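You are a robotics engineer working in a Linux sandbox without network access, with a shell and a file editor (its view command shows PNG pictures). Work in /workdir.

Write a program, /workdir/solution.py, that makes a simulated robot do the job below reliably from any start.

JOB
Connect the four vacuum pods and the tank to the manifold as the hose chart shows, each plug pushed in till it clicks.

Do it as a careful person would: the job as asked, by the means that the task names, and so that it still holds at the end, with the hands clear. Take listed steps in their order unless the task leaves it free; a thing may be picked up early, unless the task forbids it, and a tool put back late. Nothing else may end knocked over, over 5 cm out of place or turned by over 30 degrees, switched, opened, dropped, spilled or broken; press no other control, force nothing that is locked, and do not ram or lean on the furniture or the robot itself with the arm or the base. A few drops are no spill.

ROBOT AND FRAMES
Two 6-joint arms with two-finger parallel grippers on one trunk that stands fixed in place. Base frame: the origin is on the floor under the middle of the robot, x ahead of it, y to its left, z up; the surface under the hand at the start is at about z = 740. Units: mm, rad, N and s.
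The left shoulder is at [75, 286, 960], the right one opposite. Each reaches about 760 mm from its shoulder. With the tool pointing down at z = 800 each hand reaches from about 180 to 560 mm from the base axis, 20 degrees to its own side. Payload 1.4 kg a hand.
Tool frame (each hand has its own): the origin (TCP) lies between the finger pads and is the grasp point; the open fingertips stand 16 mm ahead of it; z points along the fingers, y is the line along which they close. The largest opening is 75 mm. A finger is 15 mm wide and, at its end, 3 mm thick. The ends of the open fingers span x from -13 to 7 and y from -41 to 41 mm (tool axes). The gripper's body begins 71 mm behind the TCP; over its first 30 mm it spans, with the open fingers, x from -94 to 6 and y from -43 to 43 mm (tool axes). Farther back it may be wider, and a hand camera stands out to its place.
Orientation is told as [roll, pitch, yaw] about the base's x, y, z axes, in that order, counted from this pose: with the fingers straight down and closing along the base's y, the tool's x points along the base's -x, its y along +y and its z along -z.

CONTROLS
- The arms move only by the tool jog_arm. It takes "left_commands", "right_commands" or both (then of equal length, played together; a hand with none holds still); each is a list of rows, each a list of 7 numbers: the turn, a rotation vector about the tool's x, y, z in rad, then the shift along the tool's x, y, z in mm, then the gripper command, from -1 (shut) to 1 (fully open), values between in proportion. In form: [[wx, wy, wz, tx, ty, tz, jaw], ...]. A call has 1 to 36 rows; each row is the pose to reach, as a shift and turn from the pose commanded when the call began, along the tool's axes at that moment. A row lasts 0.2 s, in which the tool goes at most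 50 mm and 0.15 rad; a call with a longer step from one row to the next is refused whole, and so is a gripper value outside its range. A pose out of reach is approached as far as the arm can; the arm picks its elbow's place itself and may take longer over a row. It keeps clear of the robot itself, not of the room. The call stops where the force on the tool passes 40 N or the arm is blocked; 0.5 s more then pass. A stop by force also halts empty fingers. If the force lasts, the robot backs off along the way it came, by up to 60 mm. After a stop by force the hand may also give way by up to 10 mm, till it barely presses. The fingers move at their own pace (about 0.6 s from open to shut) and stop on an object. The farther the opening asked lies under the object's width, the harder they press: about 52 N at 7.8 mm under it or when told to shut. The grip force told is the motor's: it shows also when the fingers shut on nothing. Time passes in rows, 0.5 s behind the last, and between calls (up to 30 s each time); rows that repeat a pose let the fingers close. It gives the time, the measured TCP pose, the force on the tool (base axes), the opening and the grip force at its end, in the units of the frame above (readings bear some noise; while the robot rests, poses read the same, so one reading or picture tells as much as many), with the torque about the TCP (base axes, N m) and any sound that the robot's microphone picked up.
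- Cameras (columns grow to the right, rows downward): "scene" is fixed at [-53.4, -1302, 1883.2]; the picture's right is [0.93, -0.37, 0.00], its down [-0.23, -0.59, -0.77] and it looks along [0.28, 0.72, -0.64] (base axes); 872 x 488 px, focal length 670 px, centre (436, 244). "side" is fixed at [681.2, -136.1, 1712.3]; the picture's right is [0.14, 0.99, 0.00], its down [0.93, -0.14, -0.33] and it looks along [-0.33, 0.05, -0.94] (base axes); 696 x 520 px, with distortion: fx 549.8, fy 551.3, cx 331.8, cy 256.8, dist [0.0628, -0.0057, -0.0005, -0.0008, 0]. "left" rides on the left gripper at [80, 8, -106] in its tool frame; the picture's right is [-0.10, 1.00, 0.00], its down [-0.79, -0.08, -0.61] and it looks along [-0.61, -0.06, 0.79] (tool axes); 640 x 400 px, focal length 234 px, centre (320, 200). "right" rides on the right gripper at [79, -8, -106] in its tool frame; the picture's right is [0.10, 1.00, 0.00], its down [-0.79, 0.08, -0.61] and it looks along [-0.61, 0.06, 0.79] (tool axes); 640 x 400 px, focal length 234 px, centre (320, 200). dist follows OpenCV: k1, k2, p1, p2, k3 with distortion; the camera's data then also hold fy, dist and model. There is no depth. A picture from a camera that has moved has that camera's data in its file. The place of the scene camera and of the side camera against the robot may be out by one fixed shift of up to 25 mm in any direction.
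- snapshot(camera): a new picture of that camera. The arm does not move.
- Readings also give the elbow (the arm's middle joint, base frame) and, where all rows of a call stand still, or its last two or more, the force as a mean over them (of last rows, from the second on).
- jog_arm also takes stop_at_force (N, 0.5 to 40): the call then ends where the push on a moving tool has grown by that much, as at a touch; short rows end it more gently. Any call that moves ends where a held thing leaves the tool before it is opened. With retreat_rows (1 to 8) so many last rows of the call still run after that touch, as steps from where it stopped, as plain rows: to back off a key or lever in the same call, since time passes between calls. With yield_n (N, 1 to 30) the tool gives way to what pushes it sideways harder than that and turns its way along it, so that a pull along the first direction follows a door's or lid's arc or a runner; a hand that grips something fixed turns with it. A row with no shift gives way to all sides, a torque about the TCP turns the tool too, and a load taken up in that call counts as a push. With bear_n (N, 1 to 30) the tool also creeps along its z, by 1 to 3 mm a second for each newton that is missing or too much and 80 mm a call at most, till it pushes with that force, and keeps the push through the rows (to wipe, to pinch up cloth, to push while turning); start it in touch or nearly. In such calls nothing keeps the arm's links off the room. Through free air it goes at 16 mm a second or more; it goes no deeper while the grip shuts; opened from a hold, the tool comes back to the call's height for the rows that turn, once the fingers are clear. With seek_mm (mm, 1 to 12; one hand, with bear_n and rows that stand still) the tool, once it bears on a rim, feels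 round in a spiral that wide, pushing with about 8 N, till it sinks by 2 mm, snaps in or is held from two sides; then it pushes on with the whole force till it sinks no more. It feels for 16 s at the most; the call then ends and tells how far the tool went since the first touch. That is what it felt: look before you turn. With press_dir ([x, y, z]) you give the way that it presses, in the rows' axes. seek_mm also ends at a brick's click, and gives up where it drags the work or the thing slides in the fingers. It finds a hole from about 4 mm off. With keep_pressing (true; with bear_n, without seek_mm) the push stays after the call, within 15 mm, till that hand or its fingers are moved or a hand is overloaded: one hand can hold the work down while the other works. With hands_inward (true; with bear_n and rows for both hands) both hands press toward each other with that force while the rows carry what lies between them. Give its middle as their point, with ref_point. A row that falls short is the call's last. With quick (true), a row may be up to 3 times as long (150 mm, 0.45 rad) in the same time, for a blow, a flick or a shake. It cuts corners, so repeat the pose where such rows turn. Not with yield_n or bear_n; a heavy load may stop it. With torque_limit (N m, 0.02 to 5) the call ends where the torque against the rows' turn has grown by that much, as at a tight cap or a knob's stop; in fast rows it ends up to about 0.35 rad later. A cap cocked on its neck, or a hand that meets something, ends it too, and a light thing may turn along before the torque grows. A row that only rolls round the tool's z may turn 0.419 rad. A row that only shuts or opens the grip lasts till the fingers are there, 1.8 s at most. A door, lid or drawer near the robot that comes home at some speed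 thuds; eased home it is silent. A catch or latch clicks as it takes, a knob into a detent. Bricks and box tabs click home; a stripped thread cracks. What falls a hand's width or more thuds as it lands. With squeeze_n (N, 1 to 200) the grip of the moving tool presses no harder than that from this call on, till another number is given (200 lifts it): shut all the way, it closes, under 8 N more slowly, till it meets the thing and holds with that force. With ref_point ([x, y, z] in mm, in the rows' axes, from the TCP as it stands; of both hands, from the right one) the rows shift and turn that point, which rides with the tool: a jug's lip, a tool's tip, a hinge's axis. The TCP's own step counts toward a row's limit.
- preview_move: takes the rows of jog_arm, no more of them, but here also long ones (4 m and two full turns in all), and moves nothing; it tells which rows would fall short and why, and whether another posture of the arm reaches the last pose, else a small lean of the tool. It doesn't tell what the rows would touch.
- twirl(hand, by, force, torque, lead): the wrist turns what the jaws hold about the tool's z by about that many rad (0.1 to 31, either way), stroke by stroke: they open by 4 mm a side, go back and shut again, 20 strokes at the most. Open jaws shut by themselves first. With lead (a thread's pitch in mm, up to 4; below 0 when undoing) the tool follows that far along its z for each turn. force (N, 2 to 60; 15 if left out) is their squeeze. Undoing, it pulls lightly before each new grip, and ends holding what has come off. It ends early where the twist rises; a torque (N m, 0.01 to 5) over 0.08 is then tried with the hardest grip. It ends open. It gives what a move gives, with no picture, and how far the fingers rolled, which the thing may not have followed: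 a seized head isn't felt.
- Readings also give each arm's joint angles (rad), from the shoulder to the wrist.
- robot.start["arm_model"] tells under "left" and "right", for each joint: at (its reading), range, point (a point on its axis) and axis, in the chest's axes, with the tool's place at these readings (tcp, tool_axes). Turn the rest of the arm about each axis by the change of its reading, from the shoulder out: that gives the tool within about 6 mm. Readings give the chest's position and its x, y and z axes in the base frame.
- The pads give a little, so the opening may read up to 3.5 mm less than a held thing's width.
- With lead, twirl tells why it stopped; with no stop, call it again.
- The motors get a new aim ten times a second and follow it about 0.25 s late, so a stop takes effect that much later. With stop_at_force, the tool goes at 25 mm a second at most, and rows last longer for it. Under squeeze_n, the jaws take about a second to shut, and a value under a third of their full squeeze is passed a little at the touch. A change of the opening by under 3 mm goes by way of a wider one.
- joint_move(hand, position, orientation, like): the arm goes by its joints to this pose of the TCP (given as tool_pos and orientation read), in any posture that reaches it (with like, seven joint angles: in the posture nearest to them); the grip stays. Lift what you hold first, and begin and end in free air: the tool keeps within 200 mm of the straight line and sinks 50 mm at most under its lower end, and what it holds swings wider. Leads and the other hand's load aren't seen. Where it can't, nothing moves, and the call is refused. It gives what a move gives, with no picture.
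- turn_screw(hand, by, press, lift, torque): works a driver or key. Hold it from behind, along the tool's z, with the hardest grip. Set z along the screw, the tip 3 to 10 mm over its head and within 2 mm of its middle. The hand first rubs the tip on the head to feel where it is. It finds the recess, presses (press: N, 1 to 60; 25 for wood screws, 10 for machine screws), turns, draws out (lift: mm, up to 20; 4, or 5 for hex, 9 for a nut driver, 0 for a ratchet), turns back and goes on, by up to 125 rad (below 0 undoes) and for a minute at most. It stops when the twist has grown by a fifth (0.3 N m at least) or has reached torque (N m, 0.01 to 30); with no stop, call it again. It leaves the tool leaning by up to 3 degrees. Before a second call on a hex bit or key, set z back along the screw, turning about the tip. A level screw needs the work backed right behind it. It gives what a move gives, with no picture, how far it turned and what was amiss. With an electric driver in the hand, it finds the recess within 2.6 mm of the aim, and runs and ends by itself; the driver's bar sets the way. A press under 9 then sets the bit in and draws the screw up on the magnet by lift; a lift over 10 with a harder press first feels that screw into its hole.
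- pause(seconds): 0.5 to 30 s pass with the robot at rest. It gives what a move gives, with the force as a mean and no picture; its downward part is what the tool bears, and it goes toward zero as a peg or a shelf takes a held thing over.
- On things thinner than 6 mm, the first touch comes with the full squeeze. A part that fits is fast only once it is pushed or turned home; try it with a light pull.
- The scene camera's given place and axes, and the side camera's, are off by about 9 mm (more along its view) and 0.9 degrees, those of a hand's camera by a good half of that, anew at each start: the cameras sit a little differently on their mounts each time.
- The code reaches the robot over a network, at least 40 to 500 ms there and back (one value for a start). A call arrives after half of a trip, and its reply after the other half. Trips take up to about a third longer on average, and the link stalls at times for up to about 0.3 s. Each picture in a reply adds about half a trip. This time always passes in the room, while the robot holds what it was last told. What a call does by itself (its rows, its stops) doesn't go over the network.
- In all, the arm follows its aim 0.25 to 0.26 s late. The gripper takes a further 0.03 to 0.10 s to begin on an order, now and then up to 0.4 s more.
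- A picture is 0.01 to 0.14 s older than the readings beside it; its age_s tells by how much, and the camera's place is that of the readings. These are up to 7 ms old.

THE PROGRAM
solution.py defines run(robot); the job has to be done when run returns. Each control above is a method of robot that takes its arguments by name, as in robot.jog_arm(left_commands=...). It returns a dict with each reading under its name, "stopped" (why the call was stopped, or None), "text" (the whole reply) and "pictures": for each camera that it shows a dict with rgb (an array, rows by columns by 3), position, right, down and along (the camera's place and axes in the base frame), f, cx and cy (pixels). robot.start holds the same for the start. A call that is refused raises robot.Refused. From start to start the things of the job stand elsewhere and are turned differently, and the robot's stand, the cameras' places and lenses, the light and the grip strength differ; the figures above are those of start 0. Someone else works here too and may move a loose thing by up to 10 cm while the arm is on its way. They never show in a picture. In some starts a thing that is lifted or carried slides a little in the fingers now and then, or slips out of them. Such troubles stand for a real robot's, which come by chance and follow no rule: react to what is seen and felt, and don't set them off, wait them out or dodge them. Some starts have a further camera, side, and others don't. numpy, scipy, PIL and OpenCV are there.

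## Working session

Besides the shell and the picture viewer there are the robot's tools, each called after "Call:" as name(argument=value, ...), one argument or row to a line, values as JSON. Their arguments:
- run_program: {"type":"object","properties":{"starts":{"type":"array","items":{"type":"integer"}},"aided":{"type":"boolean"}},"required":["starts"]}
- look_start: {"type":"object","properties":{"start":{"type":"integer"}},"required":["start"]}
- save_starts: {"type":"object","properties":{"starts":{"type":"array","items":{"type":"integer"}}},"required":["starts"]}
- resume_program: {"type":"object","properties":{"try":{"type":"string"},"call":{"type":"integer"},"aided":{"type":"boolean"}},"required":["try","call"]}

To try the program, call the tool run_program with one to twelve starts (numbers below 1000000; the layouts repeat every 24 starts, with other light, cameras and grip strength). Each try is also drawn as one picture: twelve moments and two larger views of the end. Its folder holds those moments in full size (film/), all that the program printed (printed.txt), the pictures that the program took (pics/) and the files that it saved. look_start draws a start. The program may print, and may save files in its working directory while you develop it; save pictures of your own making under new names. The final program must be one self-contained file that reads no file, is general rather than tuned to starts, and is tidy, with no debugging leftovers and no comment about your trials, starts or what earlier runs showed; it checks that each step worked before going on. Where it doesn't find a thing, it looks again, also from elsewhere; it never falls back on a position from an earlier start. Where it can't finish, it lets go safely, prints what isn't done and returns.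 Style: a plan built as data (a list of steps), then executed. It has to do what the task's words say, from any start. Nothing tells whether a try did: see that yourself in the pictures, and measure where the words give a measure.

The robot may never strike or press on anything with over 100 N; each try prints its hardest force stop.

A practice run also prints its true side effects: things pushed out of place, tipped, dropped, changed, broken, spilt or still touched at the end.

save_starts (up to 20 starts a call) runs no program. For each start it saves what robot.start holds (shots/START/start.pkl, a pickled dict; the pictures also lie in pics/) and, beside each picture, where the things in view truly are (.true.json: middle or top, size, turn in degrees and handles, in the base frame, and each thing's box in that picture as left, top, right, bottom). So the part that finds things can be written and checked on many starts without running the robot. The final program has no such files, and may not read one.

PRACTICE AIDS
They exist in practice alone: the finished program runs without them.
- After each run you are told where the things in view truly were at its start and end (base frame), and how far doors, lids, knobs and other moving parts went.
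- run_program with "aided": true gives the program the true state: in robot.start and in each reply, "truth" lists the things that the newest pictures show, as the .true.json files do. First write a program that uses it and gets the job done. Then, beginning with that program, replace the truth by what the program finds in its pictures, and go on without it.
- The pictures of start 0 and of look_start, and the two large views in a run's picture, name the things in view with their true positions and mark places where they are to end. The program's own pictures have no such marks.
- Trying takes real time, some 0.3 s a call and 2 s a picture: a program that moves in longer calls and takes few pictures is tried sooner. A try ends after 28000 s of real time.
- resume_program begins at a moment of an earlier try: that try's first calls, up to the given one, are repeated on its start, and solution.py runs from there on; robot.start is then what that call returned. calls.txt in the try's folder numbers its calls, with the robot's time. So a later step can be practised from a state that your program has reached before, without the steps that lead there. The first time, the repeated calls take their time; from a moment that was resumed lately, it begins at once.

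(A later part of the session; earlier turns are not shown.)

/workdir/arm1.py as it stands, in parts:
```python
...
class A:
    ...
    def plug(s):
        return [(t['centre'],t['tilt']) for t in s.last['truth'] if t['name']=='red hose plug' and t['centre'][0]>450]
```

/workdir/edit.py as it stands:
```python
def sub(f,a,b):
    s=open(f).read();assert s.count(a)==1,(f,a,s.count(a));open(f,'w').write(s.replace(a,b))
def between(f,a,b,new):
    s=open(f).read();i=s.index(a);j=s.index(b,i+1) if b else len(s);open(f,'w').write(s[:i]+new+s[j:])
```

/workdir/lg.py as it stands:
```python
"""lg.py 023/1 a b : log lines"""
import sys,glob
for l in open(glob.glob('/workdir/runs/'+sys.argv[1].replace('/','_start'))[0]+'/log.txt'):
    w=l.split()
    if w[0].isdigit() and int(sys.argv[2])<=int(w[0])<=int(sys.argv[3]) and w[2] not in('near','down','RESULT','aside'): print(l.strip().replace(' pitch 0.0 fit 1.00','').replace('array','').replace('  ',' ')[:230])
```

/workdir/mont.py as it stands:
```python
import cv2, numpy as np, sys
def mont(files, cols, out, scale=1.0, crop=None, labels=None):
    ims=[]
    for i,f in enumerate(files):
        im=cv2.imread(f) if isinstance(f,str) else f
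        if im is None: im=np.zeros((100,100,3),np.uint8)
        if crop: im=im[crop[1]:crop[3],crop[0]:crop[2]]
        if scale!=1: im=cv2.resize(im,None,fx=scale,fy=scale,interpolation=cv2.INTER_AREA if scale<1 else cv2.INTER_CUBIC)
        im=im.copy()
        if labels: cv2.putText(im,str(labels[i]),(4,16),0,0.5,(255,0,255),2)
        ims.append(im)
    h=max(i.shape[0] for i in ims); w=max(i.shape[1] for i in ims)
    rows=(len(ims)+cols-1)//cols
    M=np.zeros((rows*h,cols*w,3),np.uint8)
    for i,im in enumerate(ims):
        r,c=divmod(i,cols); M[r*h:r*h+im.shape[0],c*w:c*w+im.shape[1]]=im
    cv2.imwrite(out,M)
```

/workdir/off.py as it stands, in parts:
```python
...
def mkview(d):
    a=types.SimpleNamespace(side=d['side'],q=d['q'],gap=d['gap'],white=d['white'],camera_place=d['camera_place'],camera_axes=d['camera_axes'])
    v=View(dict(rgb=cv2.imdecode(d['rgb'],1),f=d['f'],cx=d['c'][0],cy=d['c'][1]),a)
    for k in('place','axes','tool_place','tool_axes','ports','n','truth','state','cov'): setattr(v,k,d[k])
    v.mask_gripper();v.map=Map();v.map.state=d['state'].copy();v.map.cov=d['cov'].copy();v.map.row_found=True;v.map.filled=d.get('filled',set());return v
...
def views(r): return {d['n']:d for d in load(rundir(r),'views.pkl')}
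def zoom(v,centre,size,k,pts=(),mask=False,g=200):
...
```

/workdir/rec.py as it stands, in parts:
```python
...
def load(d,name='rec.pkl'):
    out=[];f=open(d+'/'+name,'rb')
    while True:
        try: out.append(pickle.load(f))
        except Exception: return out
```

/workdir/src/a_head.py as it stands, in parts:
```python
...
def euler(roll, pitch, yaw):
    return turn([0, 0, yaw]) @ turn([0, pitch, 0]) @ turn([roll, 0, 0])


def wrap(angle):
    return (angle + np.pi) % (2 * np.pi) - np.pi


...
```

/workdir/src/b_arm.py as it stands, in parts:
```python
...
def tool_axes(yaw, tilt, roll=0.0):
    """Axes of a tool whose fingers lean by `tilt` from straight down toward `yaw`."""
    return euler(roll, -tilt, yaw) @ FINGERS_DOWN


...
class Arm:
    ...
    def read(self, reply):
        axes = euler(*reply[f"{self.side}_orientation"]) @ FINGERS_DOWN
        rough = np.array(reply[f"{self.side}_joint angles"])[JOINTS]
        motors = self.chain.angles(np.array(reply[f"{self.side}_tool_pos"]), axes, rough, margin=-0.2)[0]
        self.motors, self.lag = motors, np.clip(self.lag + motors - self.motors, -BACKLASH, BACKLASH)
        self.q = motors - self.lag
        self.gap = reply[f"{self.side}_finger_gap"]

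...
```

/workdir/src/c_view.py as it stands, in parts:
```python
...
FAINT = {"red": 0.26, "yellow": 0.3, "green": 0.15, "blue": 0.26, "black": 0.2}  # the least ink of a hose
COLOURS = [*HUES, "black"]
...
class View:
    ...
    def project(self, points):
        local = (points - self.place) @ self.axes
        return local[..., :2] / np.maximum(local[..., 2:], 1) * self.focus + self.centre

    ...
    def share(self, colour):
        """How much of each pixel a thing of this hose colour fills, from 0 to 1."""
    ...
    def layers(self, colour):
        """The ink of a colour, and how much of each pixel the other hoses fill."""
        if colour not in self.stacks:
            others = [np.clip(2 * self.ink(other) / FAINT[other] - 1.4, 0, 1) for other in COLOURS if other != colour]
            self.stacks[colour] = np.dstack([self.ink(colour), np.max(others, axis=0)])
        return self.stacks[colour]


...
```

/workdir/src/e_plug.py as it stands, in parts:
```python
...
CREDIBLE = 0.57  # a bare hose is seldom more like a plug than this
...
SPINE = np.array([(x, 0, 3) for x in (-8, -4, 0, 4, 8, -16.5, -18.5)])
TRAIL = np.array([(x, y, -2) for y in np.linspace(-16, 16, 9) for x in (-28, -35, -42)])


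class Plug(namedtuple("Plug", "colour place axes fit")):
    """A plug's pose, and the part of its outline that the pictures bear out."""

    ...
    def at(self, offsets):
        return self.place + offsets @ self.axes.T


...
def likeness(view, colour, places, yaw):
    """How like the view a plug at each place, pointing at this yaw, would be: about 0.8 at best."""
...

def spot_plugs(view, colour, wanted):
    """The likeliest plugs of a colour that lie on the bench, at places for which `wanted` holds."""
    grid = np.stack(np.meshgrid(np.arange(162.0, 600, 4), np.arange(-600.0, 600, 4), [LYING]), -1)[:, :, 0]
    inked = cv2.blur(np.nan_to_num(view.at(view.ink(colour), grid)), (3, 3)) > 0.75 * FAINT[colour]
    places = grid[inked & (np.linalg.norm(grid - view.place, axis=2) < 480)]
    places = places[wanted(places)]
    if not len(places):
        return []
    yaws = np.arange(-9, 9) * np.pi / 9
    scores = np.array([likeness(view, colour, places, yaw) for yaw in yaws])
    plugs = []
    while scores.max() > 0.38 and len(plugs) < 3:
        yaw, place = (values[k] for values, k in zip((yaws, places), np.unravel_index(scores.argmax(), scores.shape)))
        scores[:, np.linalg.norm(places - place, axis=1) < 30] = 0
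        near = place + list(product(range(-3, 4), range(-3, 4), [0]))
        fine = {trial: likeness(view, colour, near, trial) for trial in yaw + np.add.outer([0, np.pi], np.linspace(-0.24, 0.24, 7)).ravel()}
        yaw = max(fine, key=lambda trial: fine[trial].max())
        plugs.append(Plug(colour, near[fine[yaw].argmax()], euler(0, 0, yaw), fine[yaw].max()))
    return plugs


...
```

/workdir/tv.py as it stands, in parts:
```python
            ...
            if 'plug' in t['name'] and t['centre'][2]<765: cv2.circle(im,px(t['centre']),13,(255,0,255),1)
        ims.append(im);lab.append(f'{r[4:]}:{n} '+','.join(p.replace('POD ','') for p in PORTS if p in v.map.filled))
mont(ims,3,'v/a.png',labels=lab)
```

View /workdir/v/a.png

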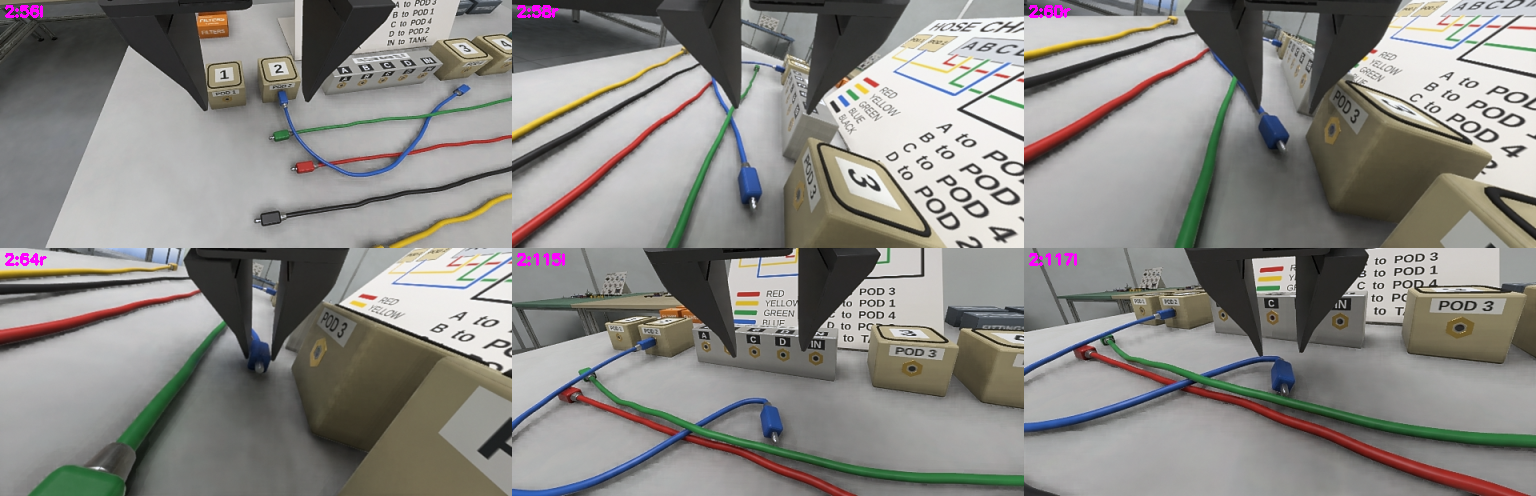

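```bash
cd /workdir && cat off.py; cat t20.py | head -60; python - <<'E'
from off import *
V=views('024_start2')
print(V[58]['truth'][3:6])
E
```

```text
"""offline helpers"""
import glob,sys,time,json,types
from rec import load,unpack
from mont import mont
from dbg import show
log=lambda *a:None
keep_view=log;true=unseated=lambda p:''
exec(''.join(open(f).read()+'\n' for f in sorted(glob.glob('/workdir/src/*.py'))))
np.set_printoptions(suppress=True,linewidth=200,precision=2)
def bgr(v,g=200): return np.clip(v.rgb[...,::-1]*g,0,255).astype(np.uint8).copy()
def mkview(d):
    a=types.SimpleNamespace(side=d['side'],q=d['q'],gap=d['gap'],white=d['white'],camera_place=d['camera_place'],camera_axes=d['camera_axes'])
    v=View(dict(rgb=cv2.imdecode(d['rgb'],1),f=d['f'],cx=d['c'][0],cy=d['c'][1]),a)
    for k in('place','axes','tool_place','tool_axes','ports','n','truth','state','cov'): setattr(v,k,d[k])
    v.mask_gripper();v.map=Map();v.map.state=d['state'].copy();v.map.cov=d['cov'].copy();v.map.row_found=True;v.map.filled=d.get('filled',set());return v
def rundir(r): return glob.glob(f'/workdir/runs/*{r}')[0] if not r.startswith('/') else r
def views(r): return {d['n']:d for d in load(rundir(r),'views.pkl')}
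def zoom(v,centre,size,k,pts=(),mask=False,g=200):
    c=np.round(centre).astype(int);x0,y0=c[0]-size[0]//2,c[1]-size[1]//2
    M=np.array([[k,0,-k*x0+(k-1)/2],[0,k,-k*y0+(k-1)/2]],float);im=cv2.warpAffine(bgr(v,g),M,(int(size[0]*k),int(size[1]*k)),flags=cv2.INTER_CUBIC)
    if mask:
        m=cv2.warpAffine(v.blind,M,im.shape[1::-1],flags=cv2.INTER_NEAREST).astype(np.uint8);im[cv2.morphologyEx(m,cv2.MORPH_GRADIENT,np.ones((2,2)))>0]=(255,255,0)
    for P,col in pts:
        for p in np.reshape(P,(-1,2)):
            if np.isfinite(p).all(): cv2.circle(im,tuple((M@np.r_[p,1]).round().astype(int)),1,col,-1)
    return im
"""detector against the truth"""
from off import *
import pickle
from multiprocessing import Pool
D=pickle.load(open('det.pkl','rb'))
def one(i):
    d=D[i];v=mkview(d);res=[]
    for c in COLOURS:
        T=[np.array(t['centre']) for t in d['truth'] or [] if t['name']==c+' hose plug']
        seats=v.map.ports(list(PORTS))-[14,0,0]
        P=loose_plugs(v.map,v,c)
        for t in T:
            if np.linalg.norm(seats-t,axis=1).min()<22 and t[2]>762 or t[2]<738: continue
            ring=t+np.array([(a,b,0) for a in(-22,0,22) for b in(-30,0,30)])
            if not np.isfinite(v.at(v.value,ring[None])).all() or np.linalg.norm(t-v.place)>(430 if d['gap']>70 else 260): continue
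            p=min(P,key=lambda p:np.linalg.norm(p.place-t),default=None);hit=p is not None and np.linalg.norm((p.place-t)[:2])<32
            res.append(('hit' if hit else 'miss',c,i,t,p if hit else None))
        for p in P:
            if all(np.linalg.norm((p.place-t)[:2])>32 for t in T): res.append(('fp',c,i,p.place,p))
    return [(a,b,c,d,e and tuple(e)) for a,b,c,d,e in res]
if __name__=='__main__':
    cv2.setNumThreads(1);t=time.time();R=sum(Pool(2).map(one,range(0,len(D),int(sys.argv[1]) if sys.argv[1:] else 1),8),[]);pickle.dump(R,open('detres.pkl','wb'))
    for far in(1,0):
        print('vantage' if far else 'hover',{c:[sum(r[0]==k and r[1]==c and (D[r[2]]['gap']>70)==far for r in R) for k in('hit','miss','fp')] for c in COLOURS})
    print('%.0fs'%(time.time()-t))
[{'name': 'yellow hose', 'centre': [301.0, -34.0, 744.0], 'corners': [[270.0, 205.0, 747.0], [331.0, -273.0, 747.0], [331.0, -273.0, 747.0], [270.0, 205.0, 747.0]], 'top_z': 747.0}, {'name': 'yellow hose plug', 'centre': [268.0, 226.0, 747.0], 'size': [15.0, 15.0, 46.0], 'yaw': -4.0, 'tilt': 90, 'foot_top_z': [740.0, 755.0]}, {'name': 'yellow hose plug', 'centre': [333.0, -293.0, 747.0], 'size': [15.0, 15.0, 46.0], 'yaw': 116.0, 'tilt': 90, 'foot_top_z': [740.0, 755.0]}]
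```

```bash
cd /workdir && python - <<'E'
from off import *
V=views('024_start2')
for n in (58,117,480):
    n=min(m for m in V if m>=n-1)
    print(n,[t for t in V[n]['truth'] if 'blue' in t['name']])
E
cat t19.py
```

```text
58 [{'name': 'blue hose', 'centre': [413.0, 128.0, 751.0], 'corners': [[389.0, 253.0, 756.0], [479.0, -83.0, 748.0], [479.0, -83.0, 748.0], [486.0, 290.0, 771.0]], 'top_z': 771.0}, {'name': 'blue hose plug', 'centre': [507.0, 290.0, 772.0], 'size': [15.0, 15.0, 46.0], 'yaw': -1.0, 'tilt': 91, 'foot_top_z': [764.0, 780.0]}, {'name': 'blue hose plug', 'centre': [487.0, -102.0, 747.0], 'size': [15.0, 15.0, 46.0], 'yaw': 158.0, 'tilt': 90, 'foot_top_z': [740.0, 755.0]}]
117 [{'name': 'blue hose', 'centre': [372.0, 181.0, 752.0], 'corners': [[325.0, 119.0, 746.0], [442.0, 25.0, 752.0], [486.0, 290.0, 771.0], [333.0, 262.0, 751.0]], 'top_z': 771.0}, {'name': 'blue hose plug', 'centre': [507.0, 290.0, 772.0], 'size': [15.0, 15.0, 46.0], 'yaw': 17.0, 'tilt': 91, 'foot_top_z': [764.0, 780.0]}, {'name': 'blue hose plug', 'centre': [418.0, 11.0, 751.0], 'size': [15.0, 15.0, 46.0], 'yaw': -66.0, 'tilt': 86, 'foot_top_z': [739.0, 762.0]}]
479 [{'name': 'blue hose', 'centre': [385.0, 176.0, 749.0], 'corners': [[356.0, 110.0, 750.0], [454.0, 6.0, 750.0], [486.0, 290.0, 771.0], [344.0, 265.0, 743.0]], 'top_z': 771.0}, {'name': 'blue hose plug', 'centre': [506.0, 290.0, 771.0], 'size': [15.0, 15.0, 46.0], 'yaw': 31.0, 'tilt': 92, 'foot_top_z': [763.0, 780.0]}, {'name': 'blue hose plug', 'centre': [427.0, -2.0, 750.0], 'size': [15.0, 15.0, 46.0], 'yaw': -74.0, 'tilt': 90, 'foot_top_z': [740.0, 760.0]}]
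"""collects views with true loose plugs -> det.pkl"""
from off import *
import pickle
out=[]
for r in sorted(glob.glob('runs/02[23]_*')):
    V=views(r[5:]);last={}
    for n,d in V.items():
        if d['gap']<45 or d['tool_place'][2]>1005 and d['tool_axes'][0,2]>.3 or n<12: continue
        T=[t for t in d['truth'] or [] if 'plug' in t['name']]
        key=(d['side'],tuple(np.round(d['place']/40)),tuple(sorted(tuple(np.round(np.array(t['centre'])/8)) for t in T)))
        if key in last: continue
        last[key]=1;d['run']=r[5:].replace('_start','/');out.append(d)
print(len(out),sum(d['gap']>70 for d in out));pickle.dump(out,open('det.pkl','wb'))
```

```bash
cd /workdir && sed -i "s#runs/02\[23\]_\*#runs/02[234]_*#" t19.py && python t19.py && cat > t29.py <<'E'
"""direction errors of the detector (after t20)"""
from off import *
import pickle
D=pickle.load(open('det.pkl','rb'));R=pickle.load(open('detres.pkl','rb'))
def truedir(d,c,t):
    H=[h for h in d['truth'] if h['name']==c+' hose']
    if not H: return None
    k=min(np.array(H[0]['corners']),key=lambda k:abs(np.linalg.norm(k-t)-21))
    return np.arctan2(*(t-k)[1::-1]) if 18<np.linalg.norm(k-t)<30 else None
if __name__=='__main__':
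  n=Counter();bad=[]
  for k,c,i,t,p in R:
    if k!='hit': continue
    p=Plug(*p);y=truedir(D[i],c,t)
    if y is None or p.fit<CREDIBLE: continue
    e=abs(wrap(p.yaw-y));far=D[i]['gap']>70;n[far,c,e>1.6]+=1
    if e>1.6: bad.append((i,c,t,p))
  for far in(True,False): print('vantage' if far else 'hover',{c:(n[far,c,False],n[far,c,True]) for c in COLOURS})
  ims=[];lab=[]
  for i,c,t,p in bad[:60]:
    v=mkview(D[i]);s=np.linalg.norm(p.place-v.place)/v.focus;w=int(110/s)
    ims.append(cv2.resize(zoom(v,v.project(p.place),(w,w),150/w,[(v.project(p.tip),(255,0,255))]),(150,150)));lab.append('%s:%d %.2f'%(D[i]['run'],D[i]['n'],p.fit))
  mont(ims,10,'v/a.png',labels=lab)
E
OMP_NUM_THREADS=1 python t20.py && python t29.py
```

```text
1434 1072
vantage {'red': [378, 0, 1985], 'yellow': [487, 4, 1635], 'green': [153, 0, 1895], 'blue': [365, 0, 1879], 'black': [552, 3, 1999]}
hover {'red': [88, 2, 552], 'yellow': [95, 0, 420], 'green': [73, 0, 545], 'blue': [87, 1, 505], 'black': [86, 1, 697]}
402s
vantage {'red': (346, 25), 'yellow': (480, 4), 'green': (141, 11), 'blue': (322, 30), 'black': (506, 18)}
hover {'red': (81, 6), 'yellow': (90, 1), 'green': (69, 2), 'blue': (75, 8), 'black': (79, 3)}
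```

View /workdir/v/a.png

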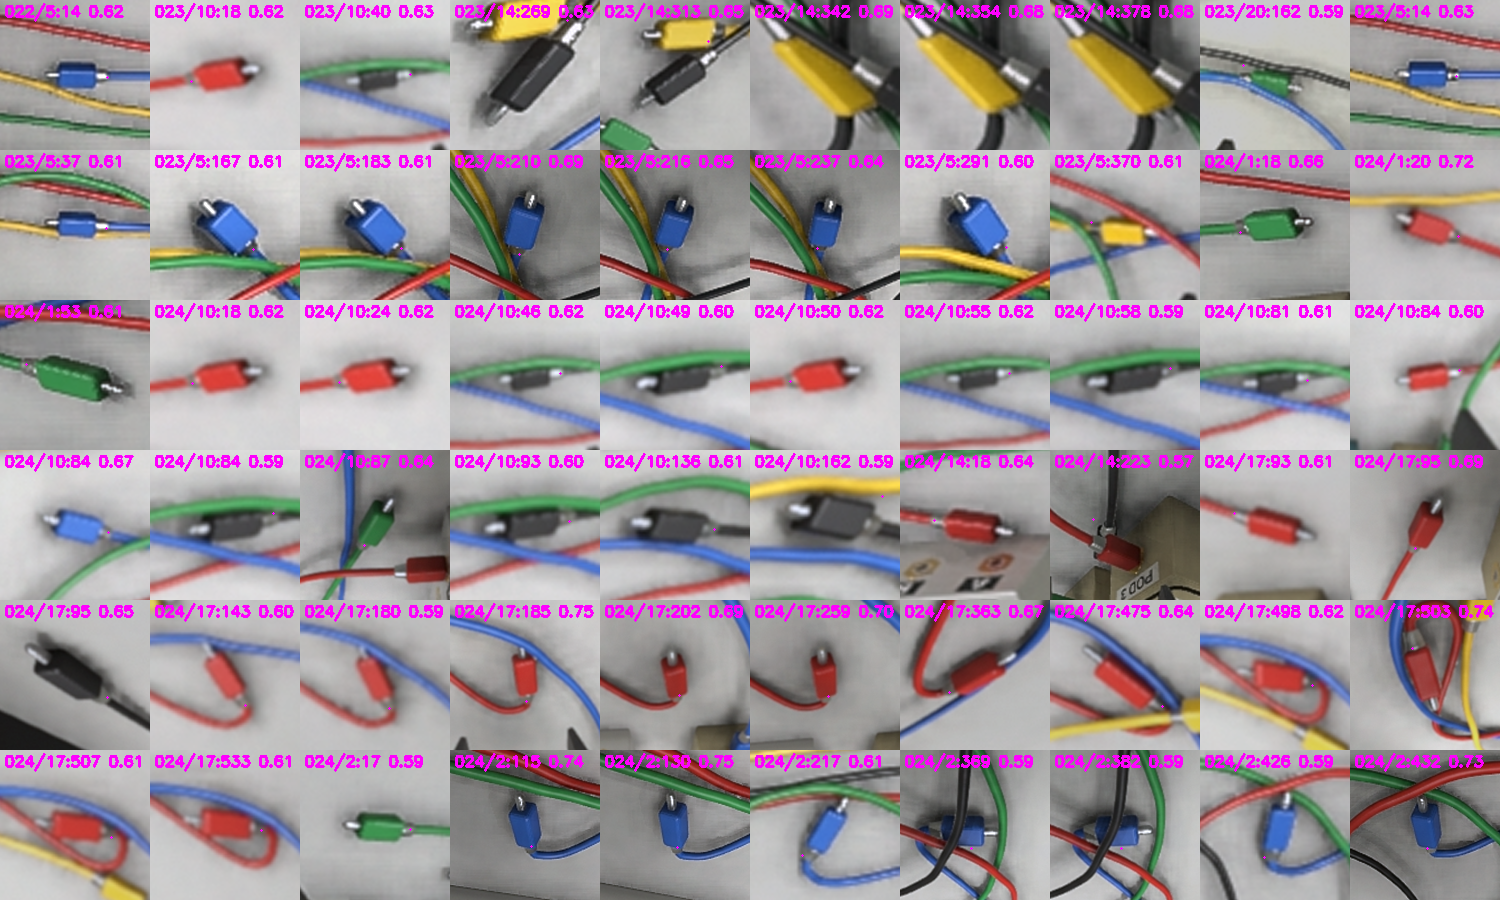

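```bash
cd /workdir && cat > t30.py <<'E'
"""direction features"""
from t29 import *
import os
if not os.path.exists('dircases.pkl'):
    C=[]
    for k,c,i,t,p in R:
        if k!='hit': continue
        p=Plug(*p);y=truedir(D[i],c,t)
        if y is None or p.fit<0.5: continue
        e=abs(wrap(p.yaw-y))
        if 0.7<e<2.4: continue
        v=mkview(D[i]);px=v.project(p.place).round().astype(int)
        C.append((i,c,tuple(p),e>1.6))
    pickle.dump(C,open('dircases.pkl','wb'))
C=pickle.load(open('dircases.pkl','rb'))
def feats(v,p):
    out=[]
    for s in(1,-1):
        f=[]
        for ds,z in(((4,8,12,16),-1),((4,9,14,19,24),-1.5),((3,6,9),0)):
            rays=np.array([[(s*(-21-d*np.cos(b+k*d/20)),o+d*np.sin(b+k*d/20),z) for d in ds] for b in np.linspace(-1.6,1.6,13) for k in(-.35,0,.35) for o in(-2.5,0,2.5)])
            L=v.at(v.layers(p.colour),p.at(rays));sh=v.at(v.share(p.colour),p.at(rays))
            ink=np.clip(L[...,0]/FAINT[p.colour],0,1);hid=np.where(np.isnan(ink),1,L[...,1]);ink=np.nan_to_num(ink)
            b=np.repeat(np.abs(np.linspace(-1.6,1.6,13)),9)
            for w in(0,.4):
                e=np.maximum(ink,w*hid)
                f+= [(e.mean(1)-.1*b).max(),(e.min(1)-.1*b).max(),((e.mean(1)+e.min(1))/2-.2*b).max()]
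        out.append(f)
    return np.array(out)
if __name__=='__main__':
    F=[];last=None
    for i,c,p,wrong in C:
        if i!=last: v=mkview(D[i]);last=i
        F.append(feats(v,Plug(*p)))
    F=np.array(F);W=np.array([c[3] for c in C]);pickle.dump(F,open('dirF.pkl','wb'))
    d=(F[:,0]-F[:,1])*np.where(W,-1,1)[:,None]
    print(len(W),W.sum())
    for k in range(d.shape[1]): print(k,[(((F[:,0,k]-F[:,1,k]+m)<0)!=W).sum() for m in(0,.03,.06,.1,.15,.2,.3)])
E
OMP_NUM_THREADS=1 python t30.py
```

```text
2325 116
0 [25, 24, 25, 23, 26, 26, 28]
1 [40, 32, 32, 35, 36, 40, 44]
2 [20, 17, 15, 19, 23, 26, 32]
3 [18, 17, 17, 17, 26, 28, 31]
4 [20, 21, 20, 24, 29, 34, 39]
5 [18, 16, 16, 18, 19, 23, 35]
6 [17, 15, 16, 16, 16, 17, 19]
7 [43, 35, 34, 39, 41, 42, 44]
8 [14, 14, 14, 15, 18, 22, 33]
9 [15, 14, 14, 14, 15, 16, 25]
10 [19, 22, 25, 26, 29, 30, 40]
11 [16, 16, 16, 17, 20, 21, 31]
12 [38, 33, 34, 33, 33, 34, 36]
13 [54, 49, 50, 50, 47, 49, 54]
14 [40, 33, 32, 33, 35, 38, 39]
15 [27, 26, 26, 31, 34, 37, 38]
16 [41, 40, 40, 40, 44, 49, 54]
17 [32, 32, 32, 32, 32, 33, 37]
```

```bash
cd /workdir && cat > t31.py <<'E'
from t30 import *
F=pickle.load(open('dirF.pkl','rb'));W=np.array([c[3] for c in C])
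s=(F[...,8]+F[...,9])/2;d=(s[:,0]-s[:,1]+.05)*np.where(W,-1,1)
print(np.histogram(d,[-1,-.3,-.1,0,.1,.2,.3,.5,2])[0])
ims=[];lab=[]
for k in np.argsort(d)[:40]:
    i,c,p,w=C[k];p=Plug(*p);v=mkview(D[i]);sc=np.linalg.norm(p.place-v.place)/v.focus;ww=int(110/sc)
    ims.append(cv2.resize(zoom(v,v.project(p.place),(ww,ww),150/ww,[(v.project(p.at([-23 if w else 23,0,0])),(255,0,255))]),(150,150)));lab.append('%s:%d %s %.2f'%(D[i]['run'][2:],D[i]['n'],c[:3],d[k]))
mont(ims,10,'v/a.png',labels=lab)
E
python t31.py
```

```text
[   6    4    3    5   18   31   85 2173]
```

View /workdir/v/a.png

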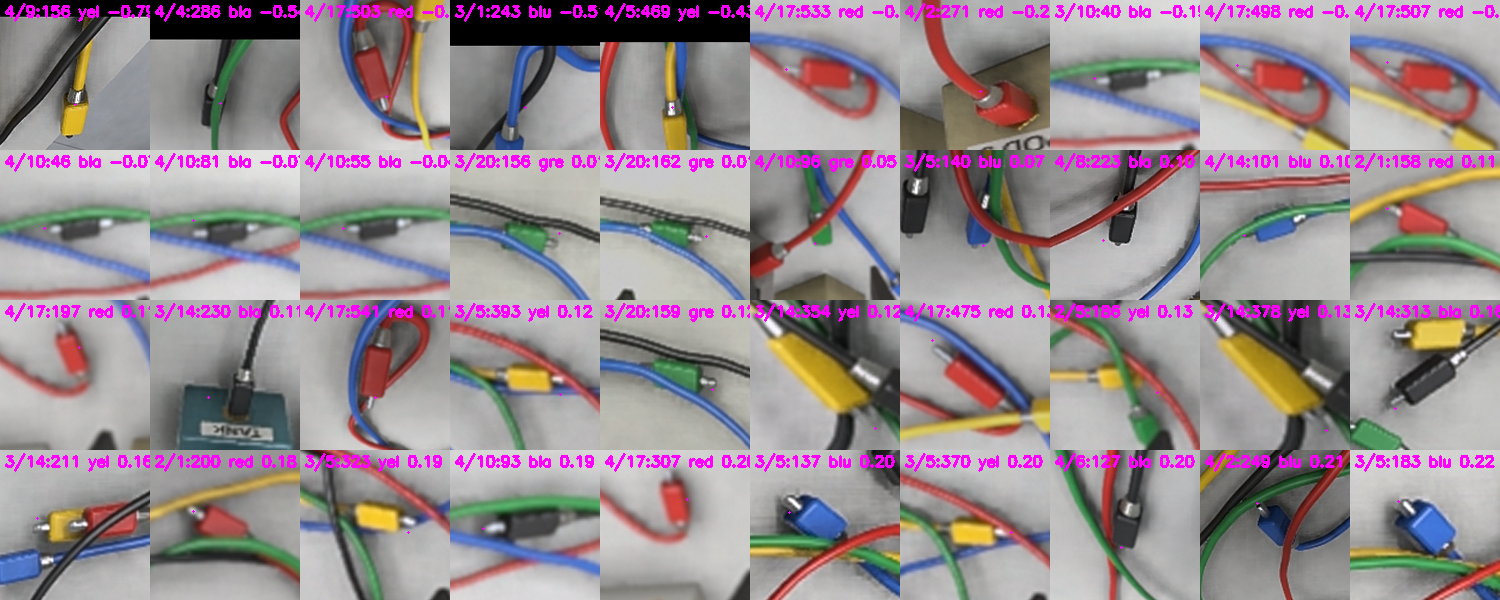

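```bash
cd /workdir && cp -r src old/src_024 && python - <<'E'
from edit import *
sub('e_plug','''TRAIL = np.array([(x, y, -2) for y in np.linspace(-16, 16, 9) for x in (-28, -35, -42)])
''','''TRAIL = np.array([(x, y, -2) for y in np.linspace(-16, 16, 9) for x in (-28, -35, -42)])
KINKS = np.linspace(-1.6, 1.6, 13)
ROOTS = np.array([[[(-21 - way * np.cos(kink + curl * way), aside + way * np.sin(kink + curl * way), -1.5) for way in range(4, 25, 5)]
                   for curl in (-0.018, 0, 0.018) for aside in (-2.5, 0, 2.5)] for kink in KINKS])
''')
sub('e_plug','''def spot_plugs(view, colour, wanted):''','''def rooted(view, plug):
    """How plainly a hose leaves from the plug's rear end, from 0 to 1."""
    ink, others = np.moveaxis(view.at(view.layers(plug.colour), plug.at(ROOTS)), -1, 0)
    shows = np.nan_to_num(np.maximum(np.minimum(ink / FAINT[plug.colour], 1), 0.3 * others), nan=0.3)
    return np.max(0.75 * shows.mean(2) + 0.25 * shows.min(2) - 0.15 * np.abs(KINKS)[:, None])


def spot_plugs(view, colour, wanted):''')
between('e_plug','''        fine = {trial: likeness''','''    return plugs''','''        ways = []
        for flip in (0, np.pi):
            fine = {trial: likeness(view, colour, near, trial) for trial in yaw + flip + np.linspace(-0.24, 0.24, 7)}
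            best = max(fine, key=lambda trial: fine[trial].max())
            ways.append(Plug(colour, near[fine[best].argmax()], euler(0, 0, best), fine[best].max()))
        plugs.append(max(ways, key=lambda way: way.fit + rooted(view, way))._replace(fit=max(way.fit for way in ways)))
''')
E
cat edit.py; sed -n '/^def rooted/,/^def clutter/p' src/e_plug.py; python lg.py 024/5 222 275 | grep -v ' near \| seen ' | cut -c1-220;  python lg.py 024/9 254 304 | grep -v ' near \| seen ' | cut -c1-220
```

```text
def sub(f,a,b):
    s=open(f).read();assert s.count(a)==1,(f,a,s.count(a));open(f,'w').write(s.replace(a,b))
def between(f,a,b,new):
    s=open(f).read();i=s.index(a);j=s.index(b,i+1) if b else len(s);open(f,'w').write(s[:i]+new+s[j:])
222 328 option B 0.00 0 Plug None
222 328 MOVE yellow B left Plug yellow [ 387.0 -122.0 747.4] yaw -84.6 pitch 0.0 fit 0.68 0.00
223 334 MISS [('right', ([ 270.0, -400.0, 1020.0,  0.0,  0.0,  0.0]), ([-1.2, 1.2, 1.8])), ('left', ([ 385.9, -110.1, 837.8,  -1.5,  0.6,  0.0]), ([-9.1, -3.6, -9.1]))]
224 334 high yellow [ 388.0 -135.0 747.4] yaw -86.2 pitch 0.0 fit 0.82 (0.6108652381980153, 0, 0, False)
226 336 low yellow [ 388.6 -129.5 751.1] yaw -91.1 pitch 4.7 fit 0.70 0.23 TRUE 393 -120 748 t92
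229 340 gap 13.90
230 340 grip yellow [-3.5 0.0 16.7] yaw 180.0 pitch 30.5 fit 0.70 -> yellow [-4.3 -0.5 15.5] yaw 180.0 pitch 27.3 fit 0.26 -1.09
235 347 slit True 3 [518.9 62.8 771.0] yellow [-0.4 -0.9 24.4] yaw 180.0 pitch 42.8 fit 0.11 [-37.5  3.4 -10.3] REL -47 3 -2 t92
240 356 push [ 6.5 -0.9 -0.7] REL -2 0 9 t104
241 359 push [ 7.4 -0.2 -1.2] REL -1 1 10 t104
247 365 slit False 3 [518.9 62.9 771.0] yellow [-5.3 -1.2 17.8] yaw 180.0 pitch 25.3 fit 0.10 [-45.1  3.3  4.5] REL -50 3 8 t104
252 374 push [3.5 2.7 0.4] REL -3 4 0 t90
253 377 push [11.2 -0.8 0.5] REL 5 0 -1 t92
259 383 slit True 3 [519.0 62.8 771.0] yellow [-0.8 -1.3 24.8] yaw 180.0 pitch 42.8 fit 0.10 [-37.8  3.7 -9.8] REL -48 4 -1 t91
264 392 push [ 7.4 3.7 -2.4] REL -2 5 8 t103
265 395 push [ 7.5 3.8 -1.7] REL -1 5 10 t104
275 415 option B 14.45 2 Piece [30.4 93.9 0.0 0.0]
275 415 MOVE yellow B left Piece yellow [381.0 43.8 747.4] yaw 72.1 TO [30.4 93.9 0.0 0.0] 14.45
254 368 option IN 12.14 6 Plug None
254 368 option TANK 0.00 8 Plug None
254 368 MOVE black TANK right Plug black [ 431.0 -113.0 747.4] yaw -66.2 pitch 0.0 fit 0.81 0.00
256 372 high black [ 430.0 -117.0 747.4] yaw -55.4 pitch 0.0 fit 0.67 (0.7330382858376184, 0, 0, False)
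258 374 low black [ 426.9 -109.4 751.6] yaw -62.8 pitch -11.4 fit 0.79 0.00 TRUE 439 -120 750 t76
261 378 gap 13.70
262 378 grip black [-2.2 -0.0 16.1] yaw -180.0 pitch 53.2 fit 0.79 -> black [-6.2 -0.1 12.3] yaw 180.0 pitch 33.0 fit 0.45 -0.15
267 385 slit True 2 [ 519.7 -411.3 771.0] black [-6.6 0.0 12.7] yaw 180.0 pitch 33.5 fit 0.42 [-40.8 -4.1 -7.0] REL -37 -2 -17 t78
272 393 push [-2.7 1.5 -4.5] REL 0 2 -16 t75
273 396 push [-2.4 0.9 -5.8] REL 0 0 -18 t75
279 403 slit True 1 [ 519.8 -411.2 771.0] black [-5.5 0.0 13.8] yaw 180.0 pitch 40.2 fit 0.43 [-40.7 -5.8 -10.2] REL -37 -5 -16 t78
284 411 push [-2.1 1.2 -3.9] REL 0 1 -12 t75
285 415 push [-1.5 1.1 -5.8] REL 0 0 -14 t75
286 416 MISS [('right', ([ 456.6, -412.7, 778.1,  0.0,  0.8,  0.0]), ([10.6, 0.6, 7.4]))]
291 421 slit True 2 [ 519.8 -411.3 771.0] black [-4.3 0.1 14.5] yaw 180.0 pitch 45.7 fit 0.45 [-40.5 -4.7 -7.7] REL -37 -3 -12 t78
296 429 push [-3.0 0.8 -7.0] REL 0 0 -12 t78
297 433 push [-2.2 0.6 -8.0] REL 0 0 -14 t77
298 434 MISS [('right', ([ 456.5, -412.8, 776.6,  0.0,  0.8,  0.0]), ([10.7, -0.8, 8.2]))]
304 444 option IN 7.90 6 Plug None
304 444 option TANK 0.00 10 Plug None
304 444 MOVE black TANK right Plug black [ 442.0 -432.0 747.4] yaw -60.0 pitch 0.0 fit 0.58 0.00Traceback (most recent call last):
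  File "<stdin>", line 2, in <module>
  File "/workdir/edit.py", line 2, in sub
    s=open(f).read();assert s.count(a)==1,(f,a,s.count(a));open(f,'w').write(s.replace(a,b))
      ~~~~^^^
FileNotFoundError: [Errno 2] No such file or directory: 'e_plug'
```

```bash
cd /workdir && cat t13.py | head -50; cat hv.py | head -30
```

```text
from hs import *
R=[];ims=[];lab=[]
for pat in sys.argv[1:]:
  S=samples(pat)
  for i,s in enumerate(S):
    if s['kind']!='slit': continue
    vs=[mkview(x['d']) for x in (S[i-1:i+1] if s['k']==1 else [s])];v=vs[-1];t=truth_of(s,v)
    if not t: continue
    t0=time.time();p=fit_held(vs,s['prior']);dt=time.time()-t0
    th=np.radians(t[1]);al=np.array([-np.cos(th),0,np.sin(th)]);tip=t[0]+PIN_TIP*al
    eye=(v.place-v.tool_place)@v.tool_axes;ray=unit(tip-eye);e=(p.tip-tip)@p.axes
    r=ray@p.axes;miss=e-r*e[0]/r[0];pit=np.degrees(np.arcsin(p.axes[2,0]))-t[1]
    R.append([s['k'],e[0],e[2],miss[1],miss[2],pit])
    if abs(miss[2])>1.3 or abs(pit)>3 or abs(e[0])>4: print(s['run'],s['n'],s['k'],p.colour,s['port'],'tip err',e.round(1),'ray miss',miss[1:].round(1),'pitch err %.1f fit %.2f %.2fs'%(pit,p.fit,dt));ims.append(zoom(v,v.project(v.tool_place+v.tool_axes@p.place),(44,60),5,[(box(v,p),(0,255,255))]));lab.append(f"{s['run'][-1]}:{s['n']}")
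R=np.array(R)
for m in (R[:,0]==1,R[:,0]>1): print(m.sum(),'along up raymiss(y z) pitch: mean',R[m,1:].mean(0),'sd',R[m,1:].std(0))
if ims: mont(ims[:21],7,'v/a.png',labels=lab)
from hs import *
S=[s for s in samples(sys.argv[1]) if s['k']<2][int(sys.argv[2]):int(sys.argv[3])]
ims=[];lab=[]
for s in S:
    v=mkview(s['d']);t=truth_of(s,v);c=v.project(v.tool_place+v.tool_axes@[0,0,12])
    im=zoom(v,c+[0,-4],(38,54),5,[])
    ims.append(im);lab.append(f"{s['run'][-1]}:{s['n']}")
mont(ims,8,'v/a.png',labels=lab)
```

```bash
cd /workdir && cat > edit.py <<'E'
def P(f): return f if '.' in f else f'/workdir/src/{f}.py'
def sub(f,a,b):
    f=P(f);s=open(f).read();assert s.count(a)==1,(f,a,s.count(a));open(f,'w').write(s.replace(a,b))
def between(f,a,b,new):
    f=P(f);s=open(f).read();i=s.index(a);j=s.index(b,i+1) if b else len(s);open(f,'w').write(s[:i]+new+s[j:])
E
python - <<'E'
from edit import *
sub('e_plug','''TRAIL = np.array([(x, y, -2) for y in np.linspace(-16, 16, 9) for x in (-28, -35, -42)])
''','''TRAIL = np.array([(x, y, -2) for y in np.linspace(-16, 16, 9) for x in (-28, -35, -42)])
KINKS = np.linspace(-1.6, 1.6, 13)
ROOTS = np.array([[[(-21 - way * np.cos(kink + curl * way), aside + way * np.sin(kink + curl * way), -1.5) for way in range(4, 25, 5)]
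                   for curl in (-0.018, 0, 0.018) for aside in (-2.5, 0, 2.5)] for kink in KINKS])
''')
sub('e_plug','''def spot_plugs(view, colour, wanted):''','''def rooted(view, plug):
    """How plainly a hose leaves from the plug's rear end, from 0 to 1."""
    ink, others = np.moveaxis(view.at(view.layers(plug.colour), plug.at(ROOTS)), -1, 0)
    shows = np.nan_to_num(np.maximum(np.minimum(ink / FAINT[plug.colour], 1), 0.3 * others), nan=0.3)
    return np.max(0.75 * shows.mean(2) + 0.25 * shows.min(2) - 0.15 * np.abs(KINKS)[:, None])


def spot_plugs(view, colour, wanted):''')
between('e_plug','''        fine = {trial: likeness''','''    return plugs''','''        ways = []
        for flip in (0, np.pi):
            fine = {trial: likeness(view, colour, near, trial) for trial in yaw + flip + np.linspace(-0.24, 0.24, 7)}
            best = max(fine, key=lambda trial: fine[trial].max())
            ways.append(Plug(colour, near[fine[best].argmax()], euler(0, 0, best), fine[best].max()))
        plugs.append(max(ways, key=lambda way: way.fit + rooted(view, way))._replace(fit=max(way.fit for way in ways)))
''')
E
cat hs.py
cat > hz.py <<'E'
"""hz.py 024/5:230,235 ... held plug, zoomed and upright"""
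from off import *
ims=[];lab=[]
for a in sys.argv[1:]:
    r,ns=a.split(':');V=views(r.replace('/','_start'))
    for n in ns.split(','):
        n=min(m for m in V if m>=int(n));v=mkview(V[n]);c=v.project(v.tool_place+v.tool_axes@[0,0,12])
        ims.append(zoom(v,c+[0,-4],(48,72),4)[::-1,::-1].copy());lab.append(f'{r[4:]}:{n}')
mont(ims,8,'v/a.png',labels=lab)
E
python hz.py 024/5:230,233,235,245,247,257,259,475 024/9:262,265,267,277,279,291 024/8:81,86 024/4:61,65,70 024/10:171,176 024/14:270,275 024/20:171
```

```text
"""collect held samples (aside + slit views with prior and truth) from aided runs"""
from off import *
import re,pickle
def samples(pattern):
    out=[]
    for d in sorted(glob.glob(f'/workdir/runs/{pattern}*')):
        V=views(d);prior=None
        for l in open(d+'/log.txt'):
            w=l.split()
            if len(w)<3: continue
            if w[2]=='MOVE': port=' '.join(l.split('MOVE ')[1].split(' right')[0].split(' left')[0].split()[1:])
            if w[2]=='aside':
                m=re.search(r'\] (\w+) \[([^\]]*)\] yaw \S+ pitch (\S+)',l);p=np.radians(float(m[3]))
                along=np.array([-np.cos(p),0,np.sin(p)])
                prior=Plug(m[1],np.array(m[2].split(),float),np.c_[along,[0,1,0],np.cross(along,[0,1,0])],1);k=0
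            if w[2] in('aside','slit'):
                n=int(w[0]);out.append(dict(run=d[-10:],n=n,kind=w[2],k=k,prior=prior,port=port,d=V[n]));k+=1
    return out
def truth_of(s,v):
    """true plug centre in the tool frame (by way of the map's port) and the true pitch in the tool frame"""
    T=[t for t in v.truth if 'plug' in t['name'] and s['prior'].colour in t['name']]
    if not T: return None
    t=min(T,key=lambda t:np.linalg.norm(t['centre']-v.tool_place))
    if np.linalg.norm(t['centre']-v.tool_place)>50: return None
    x,y=v.map.state[36:38];row=(min((420,470,520),key=lambda k:abs(k-x)),min((-125,-75,-25,25,75,125),key=lambda k:abs(k-y+x*v.map.yaw)))
    rel=np.array(t['centre'])-[row[0],row[1]+PORTS[s['port']],771.5]
    tp=v.map.port(s['port'])+euler(0,0,v.map.yaw)@rel-[.8,0,0]
    tilt=np.degrees(tool_angles(v.tool_axes)[1])
    return (tp-v.tool_place)@v.tool_axes, tilt-(t['tilt']-90), t
def box(v,p):
    place,axes=v.tool_place+v.tool_axes@p.place,v.tool_axes@p.axes
    c=np.array([(x,y,z) for x in(-1,1) for y in(-1,1) for z in(-1,1)])*PLUG
    E=[np.linspace(a,b,8) for i,a in enumerate(c) for b in c[:i] if (a!=b).sum()==1 and (a[2]+b[2]>0 or a[0]+b[0]<0)]
    return v.project(place+np.vstack(E)@axes.T)
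if __name__=='__main__':
    S=samples('022');print(len(S))
    for s in S:
        v=mkview(s['d']);t=truth_of(s,v);p=s['prior']
        if s['k']<2 and t: print(s['run'][-1],s['n'],s['kind'],p.colour,s['port'],'prior',p.place,'%.1f'%np.degrees(np.arcsin(p.axes[2,0])),'true-prior(plug axes)',((t[0]-p.place)@p.axes).round(1),'%.1f'%t[1],t[2]['yaw'])
```

View /workdir/v/a.png

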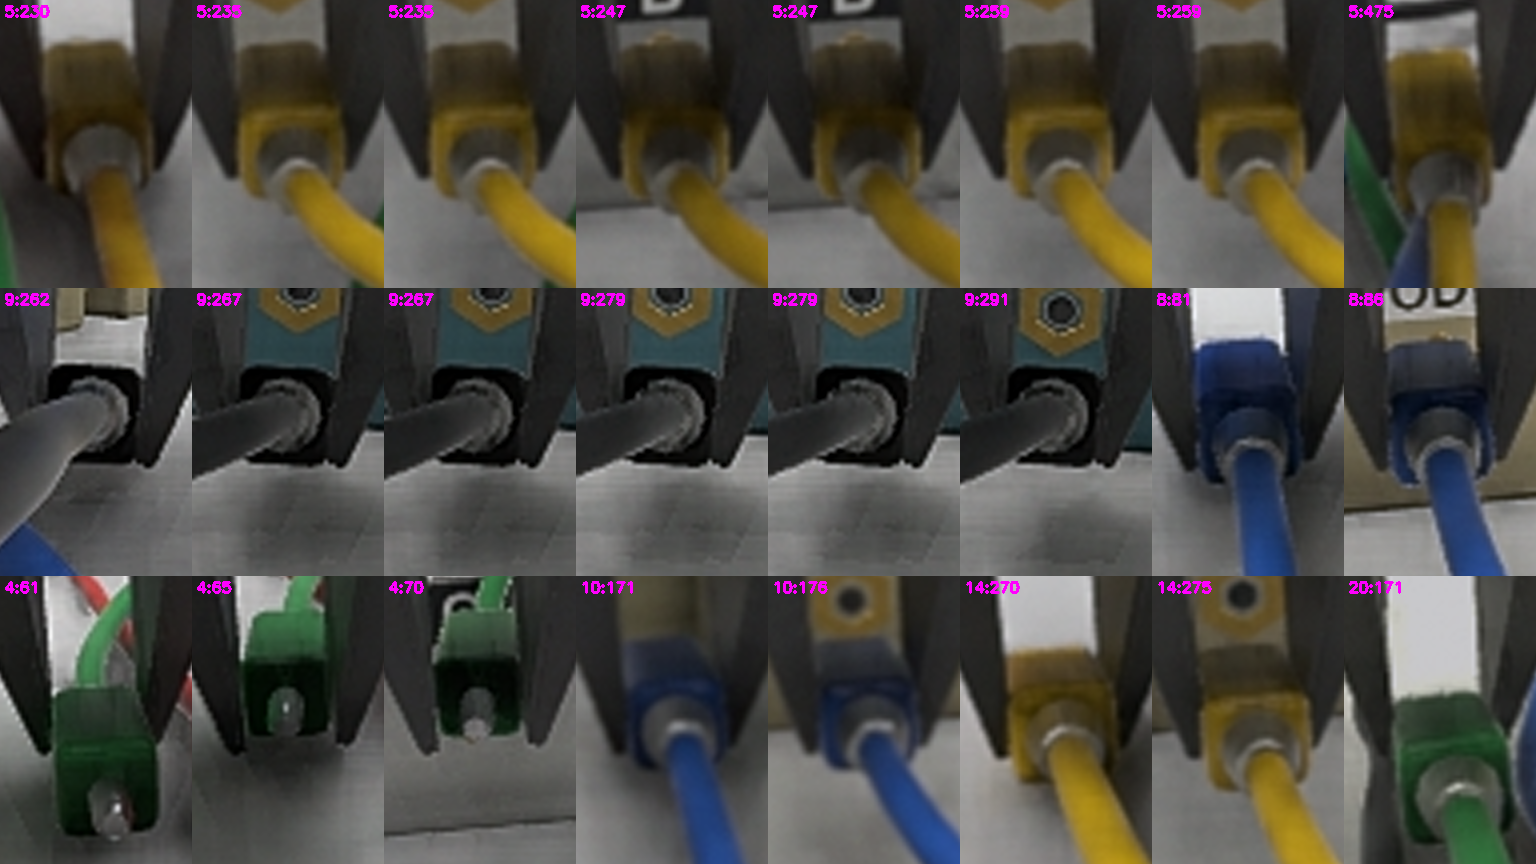

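```bash
cd /workdir && python tv.py 024/5:30,79,109,150,187,222,275,467,517 024/1:27,148,196,225,265,300 024/4:232,284,326
```

```text
(no output)
```

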